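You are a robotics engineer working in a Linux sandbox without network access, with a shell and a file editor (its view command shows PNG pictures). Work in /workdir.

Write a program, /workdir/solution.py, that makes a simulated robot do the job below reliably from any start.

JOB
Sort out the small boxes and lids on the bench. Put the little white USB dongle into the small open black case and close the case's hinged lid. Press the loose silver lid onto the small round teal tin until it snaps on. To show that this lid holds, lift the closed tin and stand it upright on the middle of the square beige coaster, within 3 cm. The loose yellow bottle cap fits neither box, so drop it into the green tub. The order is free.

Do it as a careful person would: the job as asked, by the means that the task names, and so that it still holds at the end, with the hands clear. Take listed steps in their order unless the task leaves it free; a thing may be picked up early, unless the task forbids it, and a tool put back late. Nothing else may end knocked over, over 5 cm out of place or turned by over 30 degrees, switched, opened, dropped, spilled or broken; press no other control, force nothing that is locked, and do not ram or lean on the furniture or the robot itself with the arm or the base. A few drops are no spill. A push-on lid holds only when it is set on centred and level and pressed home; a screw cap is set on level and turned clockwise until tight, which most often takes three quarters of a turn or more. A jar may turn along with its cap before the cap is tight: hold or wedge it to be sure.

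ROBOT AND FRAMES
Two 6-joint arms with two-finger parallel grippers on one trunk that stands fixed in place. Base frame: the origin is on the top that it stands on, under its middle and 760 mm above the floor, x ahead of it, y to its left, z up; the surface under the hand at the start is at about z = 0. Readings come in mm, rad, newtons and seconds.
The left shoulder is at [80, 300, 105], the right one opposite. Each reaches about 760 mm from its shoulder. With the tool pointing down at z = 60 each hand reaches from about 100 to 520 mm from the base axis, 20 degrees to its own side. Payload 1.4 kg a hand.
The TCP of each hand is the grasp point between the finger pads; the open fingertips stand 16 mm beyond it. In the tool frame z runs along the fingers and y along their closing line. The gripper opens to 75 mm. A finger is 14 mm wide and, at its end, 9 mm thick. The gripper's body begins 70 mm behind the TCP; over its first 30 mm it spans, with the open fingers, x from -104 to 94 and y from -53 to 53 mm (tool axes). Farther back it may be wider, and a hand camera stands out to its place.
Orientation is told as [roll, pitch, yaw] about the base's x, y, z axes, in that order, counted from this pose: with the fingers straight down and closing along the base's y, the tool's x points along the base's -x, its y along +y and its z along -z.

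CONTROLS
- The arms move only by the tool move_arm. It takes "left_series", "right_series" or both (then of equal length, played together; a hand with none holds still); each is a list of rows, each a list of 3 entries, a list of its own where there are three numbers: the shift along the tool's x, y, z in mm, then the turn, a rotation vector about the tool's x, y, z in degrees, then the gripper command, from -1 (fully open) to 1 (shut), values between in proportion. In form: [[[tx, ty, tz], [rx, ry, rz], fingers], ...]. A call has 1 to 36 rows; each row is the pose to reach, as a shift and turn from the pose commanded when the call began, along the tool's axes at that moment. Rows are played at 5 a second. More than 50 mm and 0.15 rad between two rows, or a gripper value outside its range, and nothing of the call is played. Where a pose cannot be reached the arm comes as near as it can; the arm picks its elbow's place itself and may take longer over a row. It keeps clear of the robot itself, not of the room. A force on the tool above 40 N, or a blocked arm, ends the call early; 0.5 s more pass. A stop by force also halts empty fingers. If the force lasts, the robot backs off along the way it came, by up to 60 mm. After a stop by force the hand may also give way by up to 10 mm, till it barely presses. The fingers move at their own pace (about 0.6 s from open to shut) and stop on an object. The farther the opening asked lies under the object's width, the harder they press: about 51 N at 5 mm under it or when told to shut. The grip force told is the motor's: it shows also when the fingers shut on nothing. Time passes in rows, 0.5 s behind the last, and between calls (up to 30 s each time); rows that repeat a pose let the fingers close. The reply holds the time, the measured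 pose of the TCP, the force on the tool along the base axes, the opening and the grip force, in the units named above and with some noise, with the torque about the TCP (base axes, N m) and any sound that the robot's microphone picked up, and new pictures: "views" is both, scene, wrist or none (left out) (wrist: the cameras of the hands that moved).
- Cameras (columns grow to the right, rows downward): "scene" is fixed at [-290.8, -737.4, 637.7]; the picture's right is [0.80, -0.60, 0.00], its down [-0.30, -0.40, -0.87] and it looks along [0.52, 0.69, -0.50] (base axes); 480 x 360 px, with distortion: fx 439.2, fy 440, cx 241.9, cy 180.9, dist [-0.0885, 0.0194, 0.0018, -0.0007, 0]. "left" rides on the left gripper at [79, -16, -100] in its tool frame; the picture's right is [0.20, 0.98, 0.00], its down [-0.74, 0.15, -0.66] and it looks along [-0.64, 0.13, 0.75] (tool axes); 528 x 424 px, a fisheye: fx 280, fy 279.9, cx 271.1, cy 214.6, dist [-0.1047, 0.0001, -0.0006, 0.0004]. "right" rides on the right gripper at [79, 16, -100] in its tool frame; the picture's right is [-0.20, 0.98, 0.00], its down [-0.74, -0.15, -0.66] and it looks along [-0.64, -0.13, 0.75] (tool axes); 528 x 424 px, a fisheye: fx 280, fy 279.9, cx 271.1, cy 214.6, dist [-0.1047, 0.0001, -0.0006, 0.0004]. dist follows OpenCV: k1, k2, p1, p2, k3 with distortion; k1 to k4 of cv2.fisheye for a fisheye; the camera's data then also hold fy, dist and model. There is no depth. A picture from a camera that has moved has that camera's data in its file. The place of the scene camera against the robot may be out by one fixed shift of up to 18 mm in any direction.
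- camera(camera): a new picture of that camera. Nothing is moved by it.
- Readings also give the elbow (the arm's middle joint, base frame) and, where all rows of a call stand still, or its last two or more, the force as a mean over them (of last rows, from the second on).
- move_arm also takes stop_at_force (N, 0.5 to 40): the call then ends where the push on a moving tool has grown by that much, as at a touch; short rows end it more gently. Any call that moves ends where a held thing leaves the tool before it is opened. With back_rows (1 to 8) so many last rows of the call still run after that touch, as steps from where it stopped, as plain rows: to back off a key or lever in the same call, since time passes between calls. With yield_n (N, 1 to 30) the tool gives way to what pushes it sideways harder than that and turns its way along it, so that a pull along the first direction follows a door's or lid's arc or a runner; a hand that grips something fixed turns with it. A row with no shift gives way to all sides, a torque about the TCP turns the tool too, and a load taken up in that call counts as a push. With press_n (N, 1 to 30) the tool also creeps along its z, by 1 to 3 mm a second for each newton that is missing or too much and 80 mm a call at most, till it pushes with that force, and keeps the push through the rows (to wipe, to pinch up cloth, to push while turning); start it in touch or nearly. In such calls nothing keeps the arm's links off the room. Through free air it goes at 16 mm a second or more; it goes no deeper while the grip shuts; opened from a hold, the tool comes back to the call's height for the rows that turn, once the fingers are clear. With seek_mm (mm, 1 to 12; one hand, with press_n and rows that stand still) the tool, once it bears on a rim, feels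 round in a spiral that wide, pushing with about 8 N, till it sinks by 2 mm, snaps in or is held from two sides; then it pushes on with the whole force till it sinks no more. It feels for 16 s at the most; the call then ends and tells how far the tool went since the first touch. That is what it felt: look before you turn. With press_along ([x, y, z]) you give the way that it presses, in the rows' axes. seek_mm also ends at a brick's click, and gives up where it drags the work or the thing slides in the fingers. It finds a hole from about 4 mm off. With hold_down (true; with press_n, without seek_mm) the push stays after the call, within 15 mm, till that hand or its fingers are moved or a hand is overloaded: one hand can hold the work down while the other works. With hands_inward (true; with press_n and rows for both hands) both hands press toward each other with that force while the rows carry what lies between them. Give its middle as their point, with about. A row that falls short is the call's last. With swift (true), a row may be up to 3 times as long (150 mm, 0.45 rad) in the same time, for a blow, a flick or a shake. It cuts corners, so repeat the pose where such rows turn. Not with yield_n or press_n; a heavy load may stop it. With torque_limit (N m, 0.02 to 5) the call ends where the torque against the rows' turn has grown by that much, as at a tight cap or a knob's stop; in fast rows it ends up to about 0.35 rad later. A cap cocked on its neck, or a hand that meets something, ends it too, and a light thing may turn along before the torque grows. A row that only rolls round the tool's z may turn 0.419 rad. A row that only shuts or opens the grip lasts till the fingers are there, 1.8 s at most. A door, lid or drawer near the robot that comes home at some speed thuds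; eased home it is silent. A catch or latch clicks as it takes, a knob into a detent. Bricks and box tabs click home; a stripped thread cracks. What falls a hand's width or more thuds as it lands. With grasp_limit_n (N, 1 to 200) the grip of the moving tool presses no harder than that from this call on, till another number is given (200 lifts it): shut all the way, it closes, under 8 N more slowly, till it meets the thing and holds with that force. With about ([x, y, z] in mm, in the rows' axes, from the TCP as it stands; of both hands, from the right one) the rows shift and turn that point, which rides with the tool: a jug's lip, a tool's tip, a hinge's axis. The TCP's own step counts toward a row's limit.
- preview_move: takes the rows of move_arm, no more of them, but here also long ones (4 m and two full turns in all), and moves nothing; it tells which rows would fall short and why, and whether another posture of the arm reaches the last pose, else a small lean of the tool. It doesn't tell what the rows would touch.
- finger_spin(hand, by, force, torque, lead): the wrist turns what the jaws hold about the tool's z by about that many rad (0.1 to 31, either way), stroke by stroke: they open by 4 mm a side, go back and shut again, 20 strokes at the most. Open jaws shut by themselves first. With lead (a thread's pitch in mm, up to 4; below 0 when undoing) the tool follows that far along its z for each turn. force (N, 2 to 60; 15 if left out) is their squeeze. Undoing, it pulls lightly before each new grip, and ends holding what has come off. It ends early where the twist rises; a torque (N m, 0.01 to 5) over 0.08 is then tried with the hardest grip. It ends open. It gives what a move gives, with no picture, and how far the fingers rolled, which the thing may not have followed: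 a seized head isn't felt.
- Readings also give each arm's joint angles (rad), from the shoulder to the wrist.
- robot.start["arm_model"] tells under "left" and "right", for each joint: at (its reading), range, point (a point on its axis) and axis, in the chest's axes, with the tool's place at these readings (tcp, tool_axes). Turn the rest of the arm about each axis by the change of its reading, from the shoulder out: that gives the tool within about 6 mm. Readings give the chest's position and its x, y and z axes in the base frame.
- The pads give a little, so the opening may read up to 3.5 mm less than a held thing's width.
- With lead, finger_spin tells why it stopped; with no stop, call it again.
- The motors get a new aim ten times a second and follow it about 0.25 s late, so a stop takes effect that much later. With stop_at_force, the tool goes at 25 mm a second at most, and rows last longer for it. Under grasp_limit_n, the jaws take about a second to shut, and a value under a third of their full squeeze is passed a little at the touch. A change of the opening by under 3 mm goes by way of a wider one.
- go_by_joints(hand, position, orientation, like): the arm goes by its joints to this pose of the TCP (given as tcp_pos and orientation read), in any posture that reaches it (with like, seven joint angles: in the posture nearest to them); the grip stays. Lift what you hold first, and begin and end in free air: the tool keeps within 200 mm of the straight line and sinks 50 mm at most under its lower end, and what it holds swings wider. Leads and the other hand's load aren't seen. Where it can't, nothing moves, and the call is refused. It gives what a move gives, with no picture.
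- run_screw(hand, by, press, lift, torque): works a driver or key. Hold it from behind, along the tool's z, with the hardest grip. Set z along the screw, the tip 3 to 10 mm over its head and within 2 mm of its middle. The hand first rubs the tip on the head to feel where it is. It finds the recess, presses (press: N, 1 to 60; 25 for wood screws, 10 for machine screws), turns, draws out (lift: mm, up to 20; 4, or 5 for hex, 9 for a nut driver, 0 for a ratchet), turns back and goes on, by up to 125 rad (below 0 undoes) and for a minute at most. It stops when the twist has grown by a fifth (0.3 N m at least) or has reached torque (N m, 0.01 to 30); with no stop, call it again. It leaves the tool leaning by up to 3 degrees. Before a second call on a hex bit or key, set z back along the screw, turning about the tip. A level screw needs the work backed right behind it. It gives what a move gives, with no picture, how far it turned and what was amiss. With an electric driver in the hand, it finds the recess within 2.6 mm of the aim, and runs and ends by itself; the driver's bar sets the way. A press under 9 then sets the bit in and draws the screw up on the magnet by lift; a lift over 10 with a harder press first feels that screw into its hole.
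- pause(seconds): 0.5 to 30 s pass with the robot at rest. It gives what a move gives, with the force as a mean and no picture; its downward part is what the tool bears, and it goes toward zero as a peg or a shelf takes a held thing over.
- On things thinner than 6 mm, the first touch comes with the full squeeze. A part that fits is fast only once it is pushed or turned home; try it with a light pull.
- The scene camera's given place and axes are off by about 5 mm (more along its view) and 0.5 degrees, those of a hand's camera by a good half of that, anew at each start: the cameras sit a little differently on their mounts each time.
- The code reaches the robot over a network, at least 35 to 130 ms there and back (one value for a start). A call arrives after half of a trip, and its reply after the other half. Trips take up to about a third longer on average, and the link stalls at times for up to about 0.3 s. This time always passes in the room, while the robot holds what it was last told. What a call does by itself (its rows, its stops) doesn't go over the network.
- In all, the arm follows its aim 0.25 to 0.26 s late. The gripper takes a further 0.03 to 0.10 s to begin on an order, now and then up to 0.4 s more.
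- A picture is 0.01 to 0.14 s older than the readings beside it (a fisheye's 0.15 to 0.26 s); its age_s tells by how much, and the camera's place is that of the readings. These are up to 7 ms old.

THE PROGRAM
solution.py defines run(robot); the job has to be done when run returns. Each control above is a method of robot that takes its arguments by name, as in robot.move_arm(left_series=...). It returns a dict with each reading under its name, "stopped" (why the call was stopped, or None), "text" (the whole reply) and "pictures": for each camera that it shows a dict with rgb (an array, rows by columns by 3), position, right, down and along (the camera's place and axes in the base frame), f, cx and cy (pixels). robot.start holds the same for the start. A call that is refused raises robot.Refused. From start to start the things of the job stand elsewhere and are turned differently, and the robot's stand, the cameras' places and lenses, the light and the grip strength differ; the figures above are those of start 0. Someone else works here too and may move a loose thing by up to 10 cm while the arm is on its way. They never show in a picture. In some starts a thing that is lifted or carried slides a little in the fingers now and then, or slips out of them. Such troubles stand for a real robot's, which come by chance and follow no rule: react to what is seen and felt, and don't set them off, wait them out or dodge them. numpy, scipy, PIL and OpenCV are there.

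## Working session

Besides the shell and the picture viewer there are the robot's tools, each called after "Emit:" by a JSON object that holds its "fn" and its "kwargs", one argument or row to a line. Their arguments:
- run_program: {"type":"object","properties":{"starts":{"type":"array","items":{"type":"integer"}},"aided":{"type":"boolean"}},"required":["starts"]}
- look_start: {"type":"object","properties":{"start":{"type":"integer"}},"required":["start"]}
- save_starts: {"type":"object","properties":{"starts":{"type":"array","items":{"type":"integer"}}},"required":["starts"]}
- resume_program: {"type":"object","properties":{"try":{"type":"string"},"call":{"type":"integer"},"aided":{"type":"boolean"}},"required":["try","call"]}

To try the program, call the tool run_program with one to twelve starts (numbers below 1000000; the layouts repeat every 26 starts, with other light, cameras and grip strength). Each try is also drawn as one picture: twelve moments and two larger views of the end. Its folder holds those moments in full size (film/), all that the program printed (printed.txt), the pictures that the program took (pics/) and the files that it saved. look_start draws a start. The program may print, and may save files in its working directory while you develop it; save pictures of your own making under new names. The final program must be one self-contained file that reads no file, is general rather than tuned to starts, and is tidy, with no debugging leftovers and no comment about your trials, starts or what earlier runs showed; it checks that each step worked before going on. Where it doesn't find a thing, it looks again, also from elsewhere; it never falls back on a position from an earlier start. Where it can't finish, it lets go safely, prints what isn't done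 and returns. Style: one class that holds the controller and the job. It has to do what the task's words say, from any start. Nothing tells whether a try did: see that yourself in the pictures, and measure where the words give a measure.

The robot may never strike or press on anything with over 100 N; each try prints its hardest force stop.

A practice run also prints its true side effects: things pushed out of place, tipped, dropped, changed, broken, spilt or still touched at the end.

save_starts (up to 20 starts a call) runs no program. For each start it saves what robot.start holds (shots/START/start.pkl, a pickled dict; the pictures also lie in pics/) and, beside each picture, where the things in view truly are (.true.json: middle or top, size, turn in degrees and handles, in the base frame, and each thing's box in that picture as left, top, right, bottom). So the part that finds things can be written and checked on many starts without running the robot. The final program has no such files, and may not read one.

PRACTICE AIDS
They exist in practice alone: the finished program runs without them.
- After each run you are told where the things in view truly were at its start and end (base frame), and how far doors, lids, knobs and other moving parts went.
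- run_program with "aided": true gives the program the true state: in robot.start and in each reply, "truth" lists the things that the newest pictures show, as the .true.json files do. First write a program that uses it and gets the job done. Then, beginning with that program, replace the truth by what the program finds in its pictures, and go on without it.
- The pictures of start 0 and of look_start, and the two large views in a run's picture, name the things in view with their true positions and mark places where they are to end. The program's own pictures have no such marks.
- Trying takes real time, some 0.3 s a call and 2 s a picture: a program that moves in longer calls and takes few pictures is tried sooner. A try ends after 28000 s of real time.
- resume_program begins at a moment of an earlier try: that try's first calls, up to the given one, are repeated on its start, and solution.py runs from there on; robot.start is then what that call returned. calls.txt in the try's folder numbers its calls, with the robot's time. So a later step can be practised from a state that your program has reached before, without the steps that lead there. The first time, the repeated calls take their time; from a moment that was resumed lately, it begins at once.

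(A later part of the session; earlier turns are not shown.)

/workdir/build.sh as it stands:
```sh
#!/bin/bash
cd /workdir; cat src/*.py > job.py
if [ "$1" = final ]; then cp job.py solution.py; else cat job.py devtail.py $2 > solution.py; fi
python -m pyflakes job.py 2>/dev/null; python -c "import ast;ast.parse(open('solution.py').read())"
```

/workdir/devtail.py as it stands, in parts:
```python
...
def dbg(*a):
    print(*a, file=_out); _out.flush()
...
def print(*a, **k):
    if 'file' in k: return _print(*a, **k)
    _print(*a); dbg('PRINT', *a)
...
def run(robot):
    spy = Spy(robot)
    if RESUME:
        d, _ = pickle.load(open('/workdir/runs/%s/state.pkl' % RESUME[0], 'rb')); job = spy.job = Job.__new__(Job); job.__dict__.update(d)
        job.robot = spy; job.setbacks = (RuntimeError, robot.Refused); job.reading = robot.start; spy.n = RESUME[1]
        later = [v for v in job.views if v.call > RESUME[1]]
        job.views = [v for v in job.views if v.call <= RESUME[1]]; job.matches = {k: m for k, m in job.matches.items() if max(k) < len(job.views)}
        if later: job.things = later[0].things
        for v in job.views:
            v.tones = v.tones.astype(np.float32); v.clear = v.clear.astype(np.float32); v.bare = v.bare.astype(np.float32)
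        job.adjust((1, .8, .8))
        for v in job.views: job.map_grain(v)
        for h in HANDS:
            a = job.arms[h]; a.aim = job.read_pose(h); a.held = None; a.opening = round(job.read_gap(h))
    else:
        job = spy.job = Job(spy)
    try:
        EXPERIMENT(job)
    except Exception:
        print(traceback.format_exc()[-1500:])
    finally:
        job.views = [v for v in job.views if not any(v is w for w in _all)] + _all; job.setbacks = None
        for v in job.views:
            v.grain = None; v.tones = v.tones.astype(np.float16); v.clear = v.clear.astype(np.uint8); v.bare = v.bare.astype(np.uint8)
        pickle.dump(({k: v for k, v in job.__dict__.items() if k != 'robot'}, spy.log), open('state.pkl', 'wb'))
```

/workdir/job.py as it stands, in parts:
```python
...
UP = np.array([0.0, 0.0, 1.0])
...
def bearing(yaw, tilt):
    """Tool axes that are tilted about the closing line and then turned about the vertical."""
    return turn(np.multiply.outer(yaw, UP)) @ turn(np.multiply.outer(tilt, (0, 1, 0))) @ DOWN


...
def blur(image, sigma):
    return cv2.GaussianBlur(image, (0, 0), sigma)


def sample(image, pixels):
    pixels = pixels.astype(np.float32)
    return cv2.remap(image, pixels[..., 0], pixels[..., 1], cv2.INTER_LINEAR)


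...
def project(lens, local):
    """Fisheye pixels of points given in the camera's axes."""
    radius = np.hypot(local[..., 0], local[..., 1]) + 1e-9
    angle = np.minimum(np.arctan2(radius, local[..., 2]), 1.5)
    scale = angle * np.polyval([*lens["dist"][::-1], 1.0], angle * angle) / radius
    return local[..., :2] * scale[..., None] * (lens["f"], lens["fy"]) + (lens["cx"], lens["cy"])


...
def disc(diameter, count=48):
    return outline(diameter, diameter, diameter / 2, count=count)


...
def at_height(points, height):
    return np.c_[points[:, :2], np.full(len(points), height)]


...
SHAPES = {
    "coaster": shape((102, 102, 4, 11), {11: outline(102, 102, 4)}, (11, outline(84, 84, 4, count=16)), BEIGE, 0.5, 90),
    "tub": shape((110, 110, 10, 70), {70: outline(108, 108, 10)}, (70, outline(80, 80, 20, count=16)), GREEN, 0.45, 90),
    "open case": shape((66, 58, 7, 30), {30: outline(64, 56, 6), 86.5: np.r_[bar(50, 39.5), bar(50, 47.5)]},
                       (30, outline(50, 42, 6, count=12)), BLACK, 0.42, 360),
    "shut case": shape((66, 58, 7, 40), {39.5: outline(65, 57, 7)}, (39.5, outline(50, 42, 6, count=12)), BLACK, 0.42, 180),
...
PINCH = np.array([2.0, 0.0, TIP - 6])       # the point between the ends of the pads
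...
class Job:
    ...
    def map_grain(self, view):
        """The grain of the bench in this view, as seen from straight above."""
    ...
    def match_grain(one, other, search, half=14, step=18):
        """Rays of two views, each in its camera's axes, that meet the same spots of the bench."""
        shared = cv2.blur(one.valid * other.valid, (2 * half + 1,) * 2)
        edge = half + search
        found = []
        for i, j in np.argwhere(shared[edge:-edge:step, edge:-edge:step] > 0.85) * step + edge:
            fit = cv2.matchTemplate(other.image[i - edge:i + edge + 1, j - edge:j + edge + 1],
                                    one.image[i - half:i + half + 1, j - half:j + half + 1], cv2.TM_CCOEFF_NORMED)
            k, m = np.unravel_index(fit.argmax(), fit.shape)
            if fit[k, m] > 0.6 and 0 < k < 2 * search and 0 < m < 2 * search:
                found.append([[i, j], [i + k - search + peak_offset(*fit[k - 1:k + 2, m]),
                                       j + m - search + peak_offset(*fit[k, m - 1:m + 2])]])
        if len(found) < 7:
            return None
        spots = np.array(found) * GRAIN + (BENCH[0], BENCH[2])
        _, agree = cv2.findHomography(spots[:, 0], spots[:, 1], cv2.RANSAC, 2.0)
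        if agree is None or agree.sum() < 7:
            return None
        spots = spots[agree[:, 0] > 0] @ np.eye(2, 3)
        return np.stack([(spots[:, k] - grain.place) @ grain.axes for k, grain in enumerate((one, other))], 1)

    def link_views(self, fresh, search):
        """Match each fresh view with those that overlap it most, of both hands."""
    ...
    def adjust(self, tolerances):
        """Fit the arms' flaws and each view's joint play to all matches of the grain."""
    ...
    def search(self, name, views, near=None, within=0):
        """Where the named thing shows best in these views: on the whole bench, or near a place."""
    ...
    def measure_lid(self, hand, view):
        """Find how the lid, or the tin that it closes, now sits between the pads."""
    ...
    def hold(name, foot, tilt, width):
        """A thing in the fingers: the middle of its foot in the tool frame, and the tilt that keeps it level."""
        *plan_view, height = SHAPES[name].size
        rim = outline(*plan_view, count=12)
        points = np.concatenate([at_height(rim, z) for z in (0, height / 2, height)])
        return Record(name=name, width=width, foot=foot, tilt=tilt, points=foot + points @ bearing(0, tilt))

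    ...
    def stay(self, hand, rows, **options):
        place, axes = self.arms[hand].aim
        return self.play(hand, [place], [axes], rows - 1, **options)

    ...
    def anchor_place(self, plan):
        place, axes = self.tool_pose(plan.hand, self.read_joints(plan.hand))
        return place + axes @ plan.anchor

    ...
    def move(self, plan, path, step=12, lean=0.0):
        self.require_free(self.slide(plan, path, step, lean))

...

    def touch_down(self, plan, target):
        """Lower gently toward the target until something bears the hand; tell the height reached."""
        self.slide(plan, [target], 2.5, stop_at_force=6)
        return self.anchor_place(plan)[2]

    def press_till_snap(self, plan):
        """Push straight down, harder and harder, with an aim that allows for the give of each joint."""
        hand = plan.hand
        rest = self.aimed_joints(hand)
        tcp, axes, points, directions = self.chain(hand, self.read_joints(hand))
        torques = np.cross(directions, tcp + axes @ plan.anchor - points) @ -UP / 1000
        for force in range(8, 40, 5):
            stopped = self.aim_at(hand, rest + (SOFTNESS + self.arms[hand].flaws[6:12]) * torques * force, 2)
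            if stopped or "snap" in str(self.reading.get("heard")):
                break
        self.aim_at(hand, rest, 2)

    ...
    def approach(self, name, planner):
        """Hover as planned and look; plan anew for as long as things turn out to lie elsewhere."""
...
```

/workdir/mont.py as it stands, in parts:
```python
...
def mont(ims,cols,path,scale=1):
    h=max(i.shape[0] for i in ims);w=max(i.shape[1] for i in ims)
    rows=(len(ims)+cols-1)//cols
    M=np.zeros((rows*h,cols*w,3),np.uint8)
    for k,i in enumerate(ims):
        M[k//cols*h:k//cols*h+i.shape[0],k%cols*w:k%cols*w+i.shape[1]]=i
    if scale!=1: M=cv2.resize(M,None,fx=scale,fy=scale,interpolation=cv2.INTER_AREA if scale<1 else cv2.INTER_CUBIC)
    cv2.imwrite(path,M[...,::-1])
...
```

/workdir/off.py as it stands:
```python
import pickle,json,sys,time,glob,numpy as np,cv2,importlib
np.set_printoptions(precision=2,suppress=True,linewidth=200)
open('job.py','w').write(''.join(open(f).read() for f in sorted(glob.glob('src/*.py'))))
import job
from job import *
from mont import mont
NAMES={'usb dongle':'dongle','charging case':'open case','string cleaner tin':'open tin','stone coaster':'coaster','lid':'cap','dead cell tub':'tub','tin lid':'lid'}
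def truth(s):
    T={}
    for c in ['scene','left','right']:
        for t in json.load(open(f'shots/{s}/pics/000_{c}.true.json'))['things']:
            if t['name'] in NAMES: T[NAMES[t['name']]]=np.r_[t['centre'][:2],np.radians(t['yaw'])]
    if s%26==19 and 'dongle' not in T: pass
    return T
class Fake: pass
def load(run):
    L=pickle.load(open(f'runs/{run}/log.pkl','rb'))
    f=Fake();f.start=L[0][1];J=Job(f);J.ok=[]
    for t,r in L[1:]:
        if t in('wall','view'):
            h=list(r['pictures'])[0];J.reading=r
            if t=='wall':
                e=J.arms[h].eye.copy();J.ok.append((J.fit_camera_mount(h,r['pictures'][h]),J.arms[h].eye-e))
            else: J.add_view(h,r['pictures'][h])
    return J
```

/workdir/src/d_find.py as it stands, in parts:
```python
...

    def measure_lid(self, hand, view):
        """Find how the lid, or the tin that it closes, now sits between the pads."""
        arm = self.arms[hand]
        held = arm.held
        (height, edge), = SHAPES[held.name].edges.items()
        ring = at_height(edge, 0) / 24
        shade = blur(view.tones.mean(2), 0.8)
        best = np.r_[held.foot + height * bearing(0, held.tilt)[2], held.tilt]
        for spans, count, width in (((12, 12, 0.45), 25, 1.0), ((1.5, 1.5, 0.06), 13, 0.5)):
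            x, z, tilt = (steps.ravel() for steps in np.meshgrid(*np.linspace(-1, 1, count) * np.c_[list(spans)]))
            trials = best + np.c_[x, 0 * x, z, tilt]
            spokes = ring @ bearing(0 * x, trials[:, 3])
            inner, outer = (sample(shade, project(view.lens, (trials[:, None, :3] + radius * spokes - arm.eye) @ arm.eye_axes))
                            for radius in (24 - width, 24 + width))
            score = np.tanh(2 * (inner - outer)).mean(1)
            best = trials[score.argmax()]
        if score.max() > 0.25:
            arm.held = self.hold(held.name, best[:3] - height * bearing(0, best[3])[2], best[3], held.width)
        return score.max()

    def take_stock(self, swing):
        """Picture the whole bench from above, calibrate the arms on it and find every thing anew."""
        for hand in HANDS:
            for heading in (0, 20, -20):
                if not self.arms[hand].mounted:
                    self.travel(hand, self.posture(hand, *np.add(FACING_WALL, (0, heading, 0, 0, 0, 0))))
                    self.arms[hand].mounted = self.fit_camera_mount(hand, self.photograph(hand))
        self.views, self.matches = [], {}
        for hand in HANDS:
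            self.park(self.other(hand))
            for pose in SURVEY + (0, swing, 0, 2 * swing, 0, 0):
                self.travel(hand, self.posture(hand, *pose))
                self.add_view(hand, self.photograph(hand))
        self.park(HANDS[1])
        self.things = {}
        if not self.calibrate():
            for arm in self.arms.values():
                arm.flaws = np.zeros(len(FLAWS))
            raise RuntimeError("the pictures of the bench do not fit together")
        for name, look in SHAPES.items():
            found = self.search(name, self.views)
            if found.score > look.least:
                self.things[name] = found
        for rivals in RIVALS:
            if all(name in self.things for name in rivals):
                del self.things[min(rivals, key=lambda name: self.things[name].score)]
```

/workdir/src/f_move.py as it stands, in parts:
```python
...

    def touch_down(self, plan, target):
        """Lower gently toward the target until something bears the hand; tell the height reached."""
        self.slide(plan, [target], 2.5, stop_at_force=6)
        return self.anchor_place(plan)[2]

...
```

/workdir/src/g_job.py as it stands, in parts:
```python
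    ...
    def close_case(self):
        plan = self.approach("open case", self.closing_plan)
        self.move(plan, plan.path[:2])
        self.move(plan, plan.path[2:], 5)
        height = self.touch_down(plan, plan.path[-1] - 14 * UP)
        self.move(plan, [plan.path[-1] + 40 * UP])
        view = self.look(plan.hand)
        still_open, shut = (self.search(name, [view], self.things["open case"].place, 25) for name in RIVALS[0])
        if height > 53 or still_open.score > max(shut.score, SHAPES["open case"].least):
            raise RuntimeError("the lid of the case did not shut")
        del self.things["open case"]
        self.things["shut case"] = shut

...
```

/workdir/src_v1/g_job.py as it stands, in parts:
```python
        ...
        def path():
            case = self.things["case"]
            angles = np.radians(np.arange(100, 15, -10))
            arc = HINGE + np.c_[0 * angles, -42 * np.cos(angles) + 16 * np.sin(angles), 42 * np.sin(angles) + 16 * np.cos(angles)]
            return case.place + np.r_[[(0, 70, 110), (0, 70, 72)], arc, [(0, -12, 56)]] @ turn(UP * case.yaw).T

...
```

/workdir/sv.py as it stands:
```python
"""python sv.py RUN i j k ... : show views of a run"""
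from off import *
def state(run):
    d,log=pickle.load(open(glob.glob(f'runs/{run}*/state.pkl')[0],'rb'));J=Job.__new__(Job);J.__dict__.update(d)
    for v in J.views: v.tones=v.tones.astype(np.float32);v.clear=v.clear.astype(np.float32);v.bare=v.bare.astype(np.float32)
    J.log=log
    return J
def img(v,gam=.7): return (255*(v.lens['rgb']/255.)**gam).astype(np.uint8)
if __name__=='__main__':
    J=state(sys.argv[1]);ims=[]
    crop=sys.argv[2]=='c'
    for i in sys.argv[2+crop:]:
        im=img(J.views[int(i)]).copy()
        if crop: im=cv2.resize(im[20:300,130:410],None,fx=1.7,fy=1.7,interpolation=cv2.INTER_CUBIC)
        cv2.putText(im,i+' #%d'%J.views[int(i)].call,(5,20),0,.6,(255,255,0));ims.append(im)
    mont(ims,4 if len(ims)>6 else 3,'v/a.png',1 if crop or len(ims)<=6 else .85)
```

View /workdir/runs/014_start53/film.png

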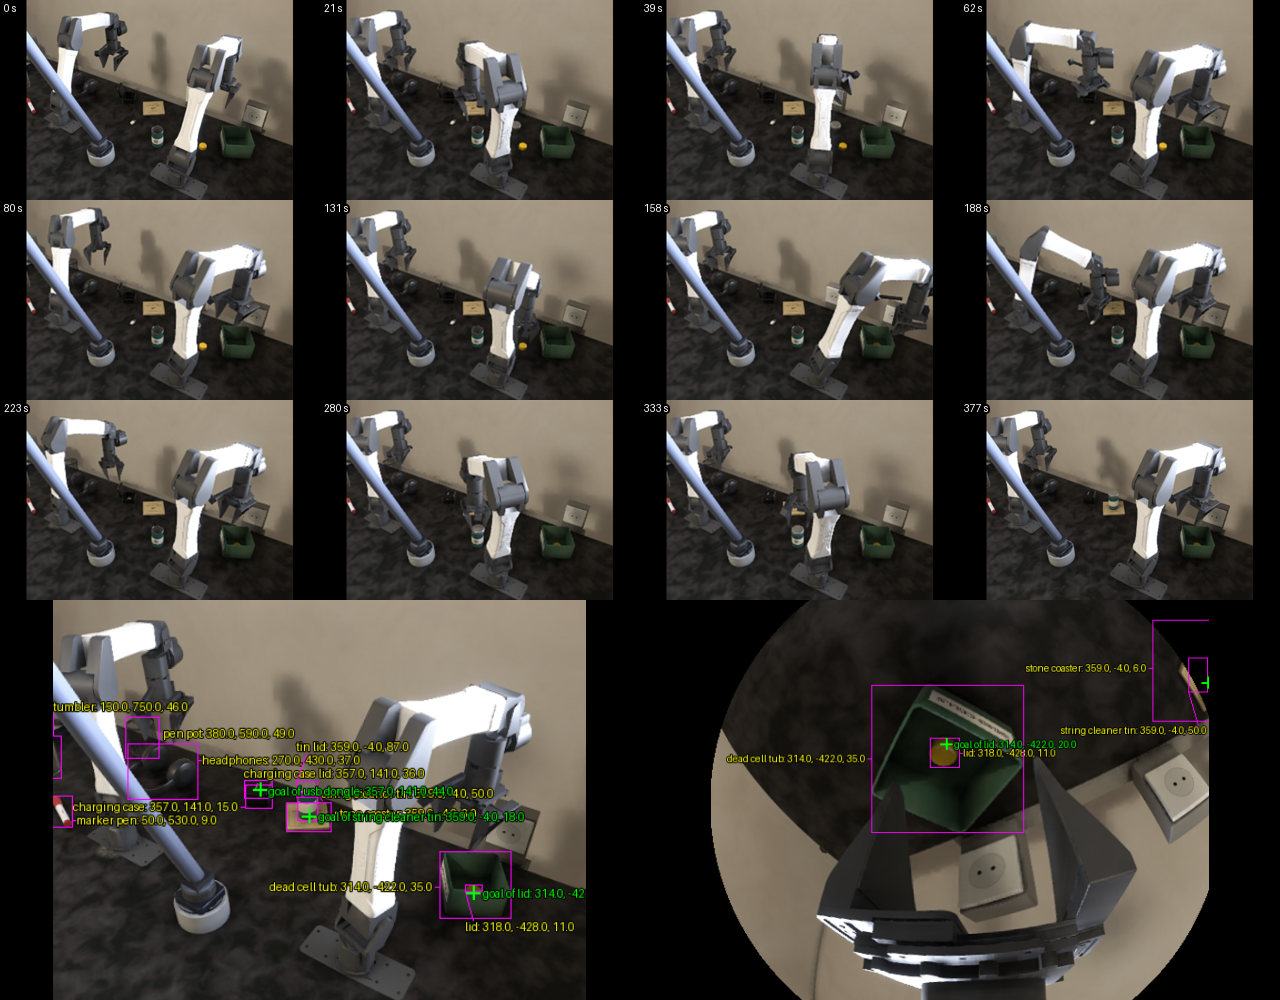

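```bash
cd /workdir && cat > brief.py <<'E'
"""python brief.py RUN : one-screen summary per try"""
import sys,glob,re
for d in sorted(glob.glob('runs/%s*'%sys.argv[1])):
    L=open(d+'/debug.txt').read().split('\n');o=[];F=0;sv=[]
    for l in L:
        m=re.search(r'search (.+) 14v.*score (\S+)',l)
        if m: sv.append(m[1].replace(' ','')[:6]+m[2][1:]);continue
        if sv and '*' not in l: o.append('['+' '.join(sv)+']');sv=[]
        m=re.search(r'F \[(.*?)\]',l)
        if m:
            f=sum(float(x)**2 for x in m[1].split())**.5
            if f>9 and 'press_till' not in l and 'touch_down' not in l: o.append('F%.0f@%s:%s'%(f,l.split()[0],l.split()[3]))
            elif 'press_till' in l: F=max(F,f)
        if 'heard' in l: o.append(re.search(r"'heard': '?([^'}]*)",l)[1]+'@%s:%s'%(l.split()[0],l.split()[3].split('<')[0])+('/%.0fN'%F if 'press_till' in l else ''))
        if 'PRINT' in l: o.append('\n   !!'+l[5:150]+'\n  ')
        m=re.search(r'\* approach (.*): (\w)\w+ yaw \S+ tilt (\S+) merit \S+ room (\S+)',l)
        if m: a='%s:%s%s'%(m[1].split()[-1],m[2],'' if m[3] in('0','-0') else m[3]);sc=re.search(r'score (\S+)',last)[1][1:];o.append(a+sc)
        if '* search' in l: last=l
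        m=re.search(r'\* measure_lid (\S+) foot \[(.*)\] tilt (\S+)',l)
        if m: x=m[2].split();o.append('(%s %s,%s,%s)'%(m[1][1:],x[0],x[2],m[3]))
        m=re.search(r'\* (shows_tin|touch_down) (\S+)',l)
        if m: o.append(m[1][0].upper()+m[2])
        m=re.search(r'\* shows_inside \w+ (\S+)',l)
        if m: o.append(m[1][:1])
        m=re.search(r'look view \d+ matches (\d+) play (.*) ',l)
        if m and (int(m[1])<40 or max(map(abs,eval(m[2])))>.3): o.append('WEAK%s'%m[1])
        if 'calibrate False' in l or 'mount False' in l: o.append(l.strip()[:30])
    print(d[5:],' '.join(o))
E
python brief.py 014
```

```text
014_start52 [coaste.98 tub.93 openca.66 shutca.42 openti.85 closed.74 lid.97 cap.95 dongle.86] tub:r.71 F cap:r.94 tub:r.71 tub:r.69 T case:l.81 F dongle:l.90 case:l.53 case:l.79 T case:l.85 thud@85:touch_down T47.4 lid:r.97 (.62 1.7,17.4,16.2) tin:r.92 (.64 1.9,16.,1.6) S0.80 T71.0 snap@108:press_till_snap/10N tin:r.98 (.61 -0.9,75.4,1.6) S0.73 (.62 -0.9,75.4,1.6) coaster:r2.72 T11.5 tin:r-12.84
014_start53 [coaste.97 tub.89 openca.70 shutca.52 openti.87 closed.67 lid.98 cap.94 dongle.84] tub:r.81 F cap:r.93 tub:r.67 tub:r.78 T case:l.80 F dongle:l.87 case:l.60 F10@73:move<put_away case:l.79 T case:l.86 thud@84:touch_down T47.0 lid:r.98 (.62 2.4,17.1,15.2) tin:r.95 (.61 1.9,17.3,16.8) S0.91 T75.9 (.63 2.9,16.7,13.8) tin:r.94 (.66 2.5,15.2,0.9) S0.92 T70.8 snap@114:press_till_snap/13N tin:r.97 (.64 1.,75.5,1.1) S0.92 (.72 1.,75.5,1.1) coaster:r1.74 T10.9 tin:r.83
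014_start54 [coaste.79 tub.92 openca.75 shutca.48 openti.79 closed.63 lid.98 cap.97 dongle.77] tub:r.80 F cap:r.96 tub:r.71 tub:r.76 T case:l.73 F dongle:l12.90 case:l12.65 case:l.73 T case:l.76 thud@85:touch_down T47.5 lid:r.98 (.50 0.6,16.7,2.0) tin:r.93 (.50 -0.,17.2,2.6) S0.86 T70.5 snap@107:press_till_snap/13N tin:r.94 (.60 -0.6,74.7,1.6) S0.66 (.56 -0.6,74.7,1.6) coaster:r2.74 T11.3 tin:r.83
014_start55 [coaste.97 tub.89 openca.66 shutca.47 openti.84 closed.66 lid.97 cap.93 dongle.82] tub:r.70 F cap:r.92 tub:r.62 tub:r.70 T case:l.70 F dongle:l.89 case:l.56 case:l.72 T case:l.72 thud@81:touch_down T47.6 lid:r.98 (.48 0.,16.1,29.2) tin:r.91 (.66 2.8,15.,0.6) S0.25 (.48 1.7,17.,17.8) tin:r.92 (.71 2.5,15.2,1.0) S0.79 T71.4 snap@106:press_till_snap/9N tin:r.97 (.59 -0.1,75.1,1.6) S0.96 (.73 0.5,75.1,1.0) coaster:r1.72 T12.0 tin:r.81
```

```bash
cd /workdir && sed -n '/^ 69 /,/^ 86 /p' runs/014_start53/debug.txt | grep -v '\* search' | cut -c1-200 | sed 's/stopped in row/row/; s/the force on the tool changed.*//' ; cat > t12.py <<'E'
from sv import *
import copy
S=[]
for run in sys.argv[1:]:
  J=state(run)
  for i,v in enumerate(J.views):
    if v.held and v.held.name=='lid':
        arm=J.arms[v.hand];arm.held=copy.deepcopy(v.held);sc=J.measure_lid(v.hand,v);h=arm.held
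        a=cv2.resize(img(v)[100:260,190:350],None,fx=2,fy=2,interpolation=cv2.INTER_CUBIC)
        for p in project(v.lens,(h.foot+at_height(disc(48),10.5)@bearing(0,h.tilt)-arm.eye)@arm.eye_axes): cv2.circle(a,tuple(((p-(190,100)+.5)*2-.5).round().astype(int)),1,(255,0,0),-1)
        cv2.putText(a,'%s v%d %.2f t%.1f'%(run[-2:],i,sc,np.degrees(h.tilt)),(5,310),0,.6,(255,255,0));S.append(a)
mont(S[:10],5,'v/a.png',1)
E
python t12.py 014_start52 014_start53 014_start55
```

```text
 69 t198 l travel<approach n17  tcp [353.2 134.   74.9] z [0.1 0.1] F [-0.4  0.2  1.8] gap 12.4  
 70 t199 l look<approach n2 {'views': 'wrist'} tcp [353.2 134.   74.9] z [0.1 0.1] F [ 0.2 -0.8  0.8] gap 12.4  
      * look view 20 matches 174 play [0.05, -0.02, -0.0, 0.06, -0.12, 0.03] 3.9s
      * approach open case: left yaw -75 tilt 0 merit 2.54 room 4.7 end [349.3 138.2  14. ] 10.0s
 71 t202 l move<settle n5  tcp [349.8 137.2  54.9] z [-0.2  0.2] F [ 2.4 -1.2  1.3] gap 12.4  
 72 t203 l settle<put_away n2  tcp [349.9 136.3  56. ] z [-0.1  0.2] F [-2.5  2.1 -0.6] gap 12.4  
 73 t205 l move<put_away n8  tcp [350.4 135.5  32.9] z [0.  0.1] F [ 2.8 -2.5  9.2] gap 12.4  
 74 t208 l set_fingers<put_away n6  tcp [350.6 135.3  33.7] z [0.1 0. ] F [ 0.1 -0.2 -0.5] gap 21.7  
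 75 t210 l move<put_away n7  tcp [350.7 134.9  71.8] z [-0.   0.1] F [ 1.  -0.5 -1.3] gap 21.7  
 76 t216 l travel<approach n22  tcp [384.8 172.7 121.1] z [ 0.1 -0.1] F [ 0.5 -0.7  0.9] gap 21.7  
 77 t218 l set_fingers<approach n6  tcp [385.6 172.9 121.1] z [ 0.1 -0.1] F [-3.2  0.1 -0.7] gap 49.6  
 78 t219 l look<approach n2 {'views': 'wrist'} tcp [385.6 172.9 121.1] z [ 0.1 -0.1] F [-2.9 -0.1 -1.5] gap 49.6  
      * look view 21 matches 228 play [0.1, -0.0, 0.07, 0.01, 0.04, -0.05] 3.2s
      * approach open case: left yaw 41 tilt 0 merit 3.05 room 17.0 end [352.1 138.7 105. ] 10.1s
      * shows_inside dongle True 0.0s
 79 t223 l travel<approach n6  tcp [323.  203.2 119.7] z [-0.4 -0. ] F [ 3.3 -1.   1.8] gap 49.6  
 80 t225 l set_fingers<approach n6  tcp [322.8 204.  119.5] z [-0.3 -0. ] F [ 1.6 -0.8  0.6] gap 0.0  
 81 t226 l look<approach n2 {'views': 'wrist'} tcp [322.8 204.  119.5] z [-0.3 -0. ] F [ 1.6 -0.5  0.4] gap 0.0  
      * look view 22 matches 236 play [0.05, 0.0, -0.03, 0.02, 0.02, 0.03] 3.7s
      * approach open case: left yaw 56 tilt 0 merit 3.20 room 28.6 end [353.1 128.9  56. ] 11.7s
 82 t231 l move<close_case n7  tcp [317.8 205.1  83.3] z [ 0.  -0.1] F [ 0.1 -1.7  2. ] gap 0.0  
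 83 t236 l move<close_case n21  tcp [352.8 131.9  65.8] z [-0.3  0.1] F [-2.9  1.7 -0.5] gap 0.0  
 84 t238 l touch_down<close_case n9 {'stop_at_force': 6} tcp [353.7 130.8  57. ] z [-0.  -0.1] F [0.  1.  1.1] gap 0.0 row 7 (left hand): 
      * touch_down 47.0 2.3s
 85 t240 l move<close_case n8  tcp [355.2 130.6 103.5] z [-0.1 -0. ] F [ 1.2 -0.6 -2.3] gap 0.0  
 86 t241 l look<close_case n2 {'views': 'wrist'} tcp [355.2 130.6 103.5] z [-0.1 -0. ] F [-0.2 -1.3 -2.2] gap 0.0  
```

View /workdir/v/a.png

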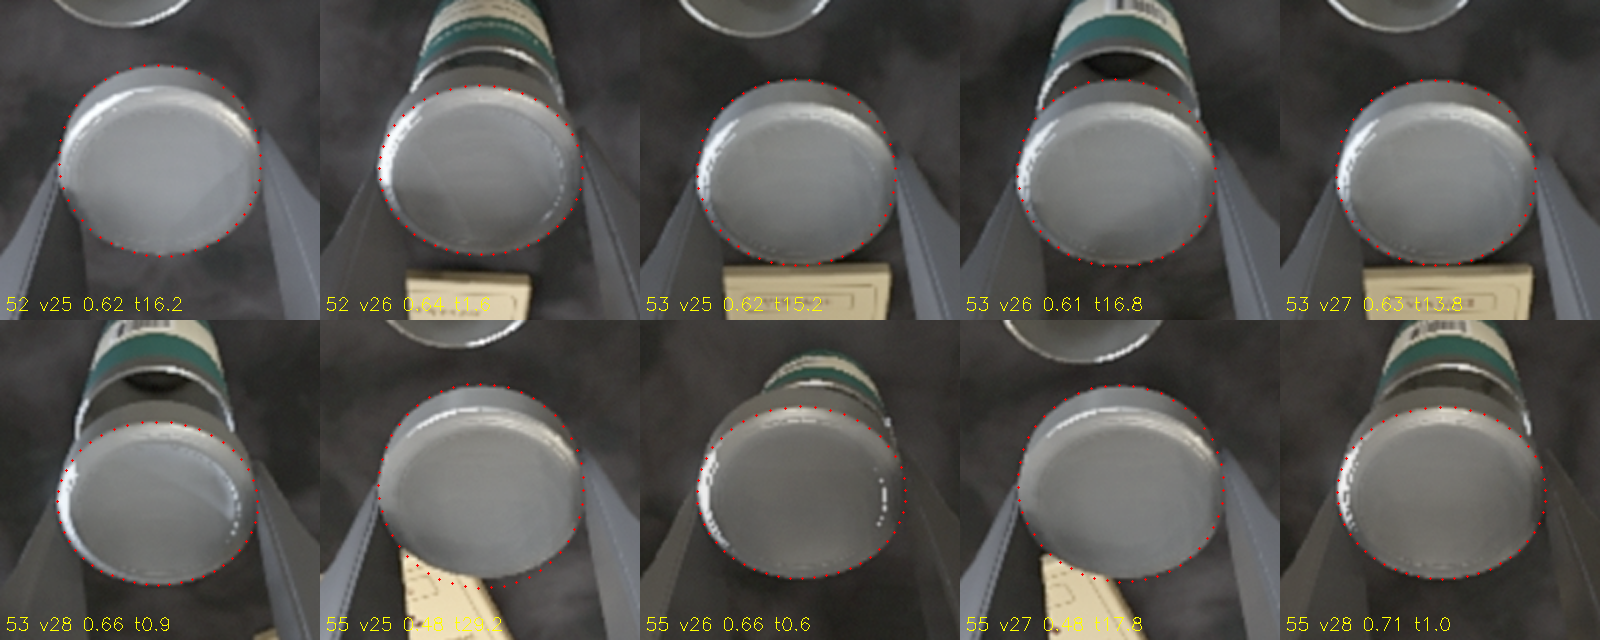

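```bash
cd /workdir && grep -c heard runs/010_start4/debug.txt; grep heard runs/010_start4/debug.txt | cut -c1-60; python - <<'E'
s=open('/workdir/src/d_find.py').read()
a=s.index('    def measure_lid');b=s.index('    def take_stock')
s=s[:a]+'''    def measure_lid(self, hand, view):
        """Find how the lid, alone or on its tin, now sits between the pads."""
        arm = self.arms[hand]
        held = arm.held
        height, = SHAPES[held.name].edges
        ring = at_height(disc(2), 0)
        spokes = np.r_[ring, ring[ring[:, 0] < -0.5]]       # the top edge, and the skirt's edge toward the camera
        drop = np.where(np.arange(len(spokes)) < len(ring), 0, -10.3)[:, None] * UP
        lit = (spokes[:, 0] < -0.5) & (drop[:, 2] == 0)
        tones = blur(view.tones, 0.8)
        best = np.r_[held.foot + height * bearing(0, held.tilt)[2], held.tilt]
        for spans, count, width in (((12, 12, 0.45), 25, 1.0), ((1.5, 1.5, 0.06), 13, 0.5)):
            x, z, tilt = (steps.ravel() for steps in np.meshgrid(*np.outer(spans, np.linspace(-1, 1, count))))
            trials = best + np.c_[x, 0 * x, z, tilt]
            inner, outer = (trials[:, None, :3] + (radius * spokes + drop) @ bearing(0, trials[:, 3])
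                            for radius in (24 - width, 24 + width))
            rise = np.subtract(*(sample(tones, project(view.lens, (points - arm.eye) @ arm.eye_axes))
                                 for points in (inner, outer)))
            score = np.tanh(3 * np.where(lit, rise.mean(2), np.abs(rise).mean(2))).mean(1)
            score -= 0.004 * np.hypot(x, z) + 0.2 * np.abs(tilt)
            best = trials[score.argmax()]
        if score.max() > 0.3:
            arm.held = self.hold(held.name, best[:3] - height * bearing(0, best[3])[2], best[3], held.width)
        return score.max()

'''+s[b:]
open('/workdir/src/d_find.py','w').write(s)
E
cat > t12.py <<'E'
from sv import *
import copy
for run in sys.argv[1:]:
  J=state(run);o=[]
  for i,v in enumerate(J.views):
    if v.held and v.held.name in('lid','closed tin'):
        n=v.held.name;arm=J.arms[v.hand];arm.held=J.hold(n,PINCH+(0,0,SHAPES[n].grip),0,48);sc=J.measure_lid(v.hand,v);h=arm.held
        o.append('%d %.2f(%.1f,%.1f,%.1f)'%(i,sc,h.foot[0],h.foot[2],np.degrees(h.tilt)))
  print(run,*o)
E
python t12.py 010 013 014_start52 014_start53 014_start54 014_start55
cat > x3.py <<'E'
RESUME=('014_start53',78)
def EXPERIMENT(J):
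    plan = J.approach("open case", J.closing_plan)
    J.move(plan, plan.path[:2])
    J.move(plan, plan.path[2:], 5)
    for z in range(0,14):
        J.move(plan,[plan.path[-1]-z*UP],1);dbg('z',J.anchor_place(plan)[2],J.reading.get('heard'))
        if z in (0,6): J.stay(plan.hand,2,views='both')
    J.move(plan, [plan.path[-1] + 40 * UP])
E
sed -i 's/^        for v in job.views:\n            v.tones//' devtail.py; python - <<'E'
s=open('/workdir/devtail.py').read()
s=s.replace("        job.adjust((1, .8, .8))\n        for v in job.views: job.map_grain(v)","        job.matches = {}\n        for v in job.views: job.map_grain(v)\n        job.link_views(range(len(job.views)), 3); job.adjust((1, .8, .8))")
open('/workdir/devtail.py','w').write(s)
E
./build.sh dev x3.py
```

```text
1
 69 t184 l slide<close_case<run n9 {'stop_at_force': 6} tcp 
010 21 0.75(2.5,16.0,1.1) 22 0.68(2.9,15.7,0.6) 23 0.70(2.9,15.7,0.6) 24 0.76(1.6,15.3,11.9)
013 15 0.90(2.5,15.2,0.0) 16 0.71(2.1,15.7,1.0) 17 0.70(2.1,15.7,1.0) 18 0.63(2.0,15.7,1.6) 19 0.64(2.1,15.7,1.0) 20 0.66(2.3,15.5,1.0) 21 0.65(2.3,15.5,1.0)
014_start52 25 0.76(2.2,15.7,1.6) 26 0.77(2.2,15.7,1.6) 28 0.70(-0.5,75.0,1.6) 29 0.73(-0.7,75.2,1.6)
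014_start53 25 0.81(3.0,15.0,0.0) 26 0.78(2.5,15.5,1.6) 27 0.83(3.0,15.0,0.0) 28 0.81(3.2,14.5,0.0) 30 0.75(3.2,74.8,0.0) 31 0.76(3.2,74.8,0.0)
014_start54 25 0.63(1.0,16.2,1.6) 26 0.60(0.6,16.7,2.1) 28 0.64(-0.2,74.5,1.6) 29 0.65(1.7,73.5,0.6)
014_start55 25 0.79(2.5,15.7,1.6) 26 0.77(3.2,14.5,0.0) 27 0.79(2.5,15.7,1.6) 28 0.80(2.8,15.0,1.0) 30 0.72(1.9,74.2,0.6) 31 0.76(2.7,74.0,0.0)
```

Emit:
{"fn": "resume_program", "kwargs": {
  "try": "014_start53",
  "call": 78
}}

```text
start 53: the program ran to its end; ended at 276 s after 22 calls; force stops 0; side effects: none; picture: runs/015_start53/film.png
truly, at the start (base frame, mm): usb dongle middle [226.0, 19.0, 4.0], turned 0.0 degrees; charging case middle [357.0, 141.0, 15.0], turned 26.0 degrees; charging case lid middle [340.0, 176.0, 58.0], turned to 100.0 degrees (shut 0.0, open 100.0); string cleaner tin middle [171.0, -145.0, 39.0], turned 157.0 degrees; stone coaster middle [359.0, -4.0, 6.0], turned 126.0 degrees; lid middle [250.0, -310.0, 7.0], turned 0.0 degrees; dead cell tub middle [314.0, -422.0, 35.0], turned -63.0 degrees; tin lid middle [350.0, -230.0, 6.0], turned 0.0 degrees; headphones middle [270.0, 430.0, 37.0], turned 80.0 degrees; pen pot middle [380.0, 590.0, 49.0], turned 0.0 degrees; marker pen middle [50.0, 530.0, 9.0], turned 70.0 degrees
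truly, at the end (base frame, mm): charging case middle [357.0, 141.0, 15.0], turned 26.0 degrees; charging case lid middle [357.0, 141.0, 36.0], turned to -0.0 degrees (shut 0.0, open 100.0); string cleaner tin middle [171.0, -145.0, 39.0], turned 157.0 degrees; stone coaster middle [359.0, -4.0, 6.0], turned 126.0 degrees; lid middle [318.0, -427.0, 11.0], turned -90.0 degrees; dead cell tub middle [314.0, -422.0, 35.0], turned -63.0 degrees; tin lid middle [350.0, -230.0, 6.0], turned 0.0 degrees; headphones middle [270.0, 430.0, 37.0], turned 80.0 degrees
truly, parts that move: charging case lid turns from 0 (shut) to 100 (open) degrees: 100 at the start, -0 to 100 on the way, -0 at the end
```

```bash
cd /workdir && grep -E "^z|EXPER" runs/015_start53/debug.txt | cut -c1-130 | grep -E "^z|heard"; ls runs/015_start53/pics
```

```text
z 56.07014100224777 None
z 55.394144721626745 None
z 55.0494758185804 None
z 54.37274307094128 None
z 52.90633157260568 None
z 50.539537070418355 None
z 49.769125372784906 None
z 49.214035473333574 None
z 48.704555030164 None
z 48.704555030164 None
z 47.081458261267784 None
z 46.39515761646158 None
z 46.07042895746682 None
z 46.2402889344167 None
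103_left.json
103_left.png
107_left.json
107_left.png
112_left.json
112_left.png
112_scene.json
112_scene.png
119_left.json
119_left.png
119_scene.json
119_scene.png
```

```bash
cd /workdir && sed -i 's/score -= 0.004 \* np.hypot(x, z) + 0.2 \* np.abs(tilt)/score -= 0.003 * np.hypot(x, z) + 0.04 * np.abs(tilt)/' src/d_find.py && python t12.py 010 013 014_start52 014_start53 014_start54 014_start55
python - <<'E'
s=open('/workdir/src/f_move.py').read()
s=s.replace("def touch_down(self, plan, target):","def touch_down(self, plan, target, step=2.5):").replace("[target], 2.5, stop","[target], step, stop")
open('/workdir/src/f_move.py','w').write(s)
s=open('/workdir/src/g_job.py').read()
s=s.replace("plan.path[-1] - 14 * UP)","plan.path[-1] - 14 * UP, 0.45)")
open('/workdir/src/g_job.py','w').write(s)
E
./build.sh dev
```

```text
010 21 0.75(2.5,16.0,1.1) 22 0.69(2.8,15.7,1.1) 23 0.70(2.9,15.7,0.6) 24 0.76(1.0,15.9,13.8)
013 15 0.90(2.5,15.2,0.0) 16 0.72(2.4,15.2,0.4) 17 0.70(2.4,15.2,0.4) 18 0.64(2.4,15.2,0.4) 19 0.64(2.4,15.2,0.4) 20 0.67(2.3,15.5,1.0) 21 0.66(2.3,15.5,1.0)
014_start52 25 0.76(2.2,15.7,1.6) 26 0.77(2.2,15.7,1.6) 28 0.70(-0.5,75.0,1.6) 29 0.73(0.3,74.7,1.0)
014_start53 25 0.82(0.7,16.6,24.2) 26 0.78(2.5,15.5,1.6) 27 0.81(0.9,16.4,22.8) 28 0.81(3.2,14.5,0.0) 30 0.75(2.4,74.7,0.6) 31 0.76(3.2,74.8,0.0)
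014_start54 25 0.63(1.2,16.0,1.6) 26 0.60(1.0,16.2,1.6) 28 0.65(-0.2,74.5,1.6) 29 0.66(0.9,73.7,1.1)
014_start55 25 0.74(0.6,18.1,20.1) 26 0.77(3.2,14.5,0.0) 27 0.76(1.0,17.7,17.8) 28 0.81(2.8,15.0,1.0) 30 0.72(0.9,74.5,1.1) 31 0.76(2.7,74.0,0.0)
```

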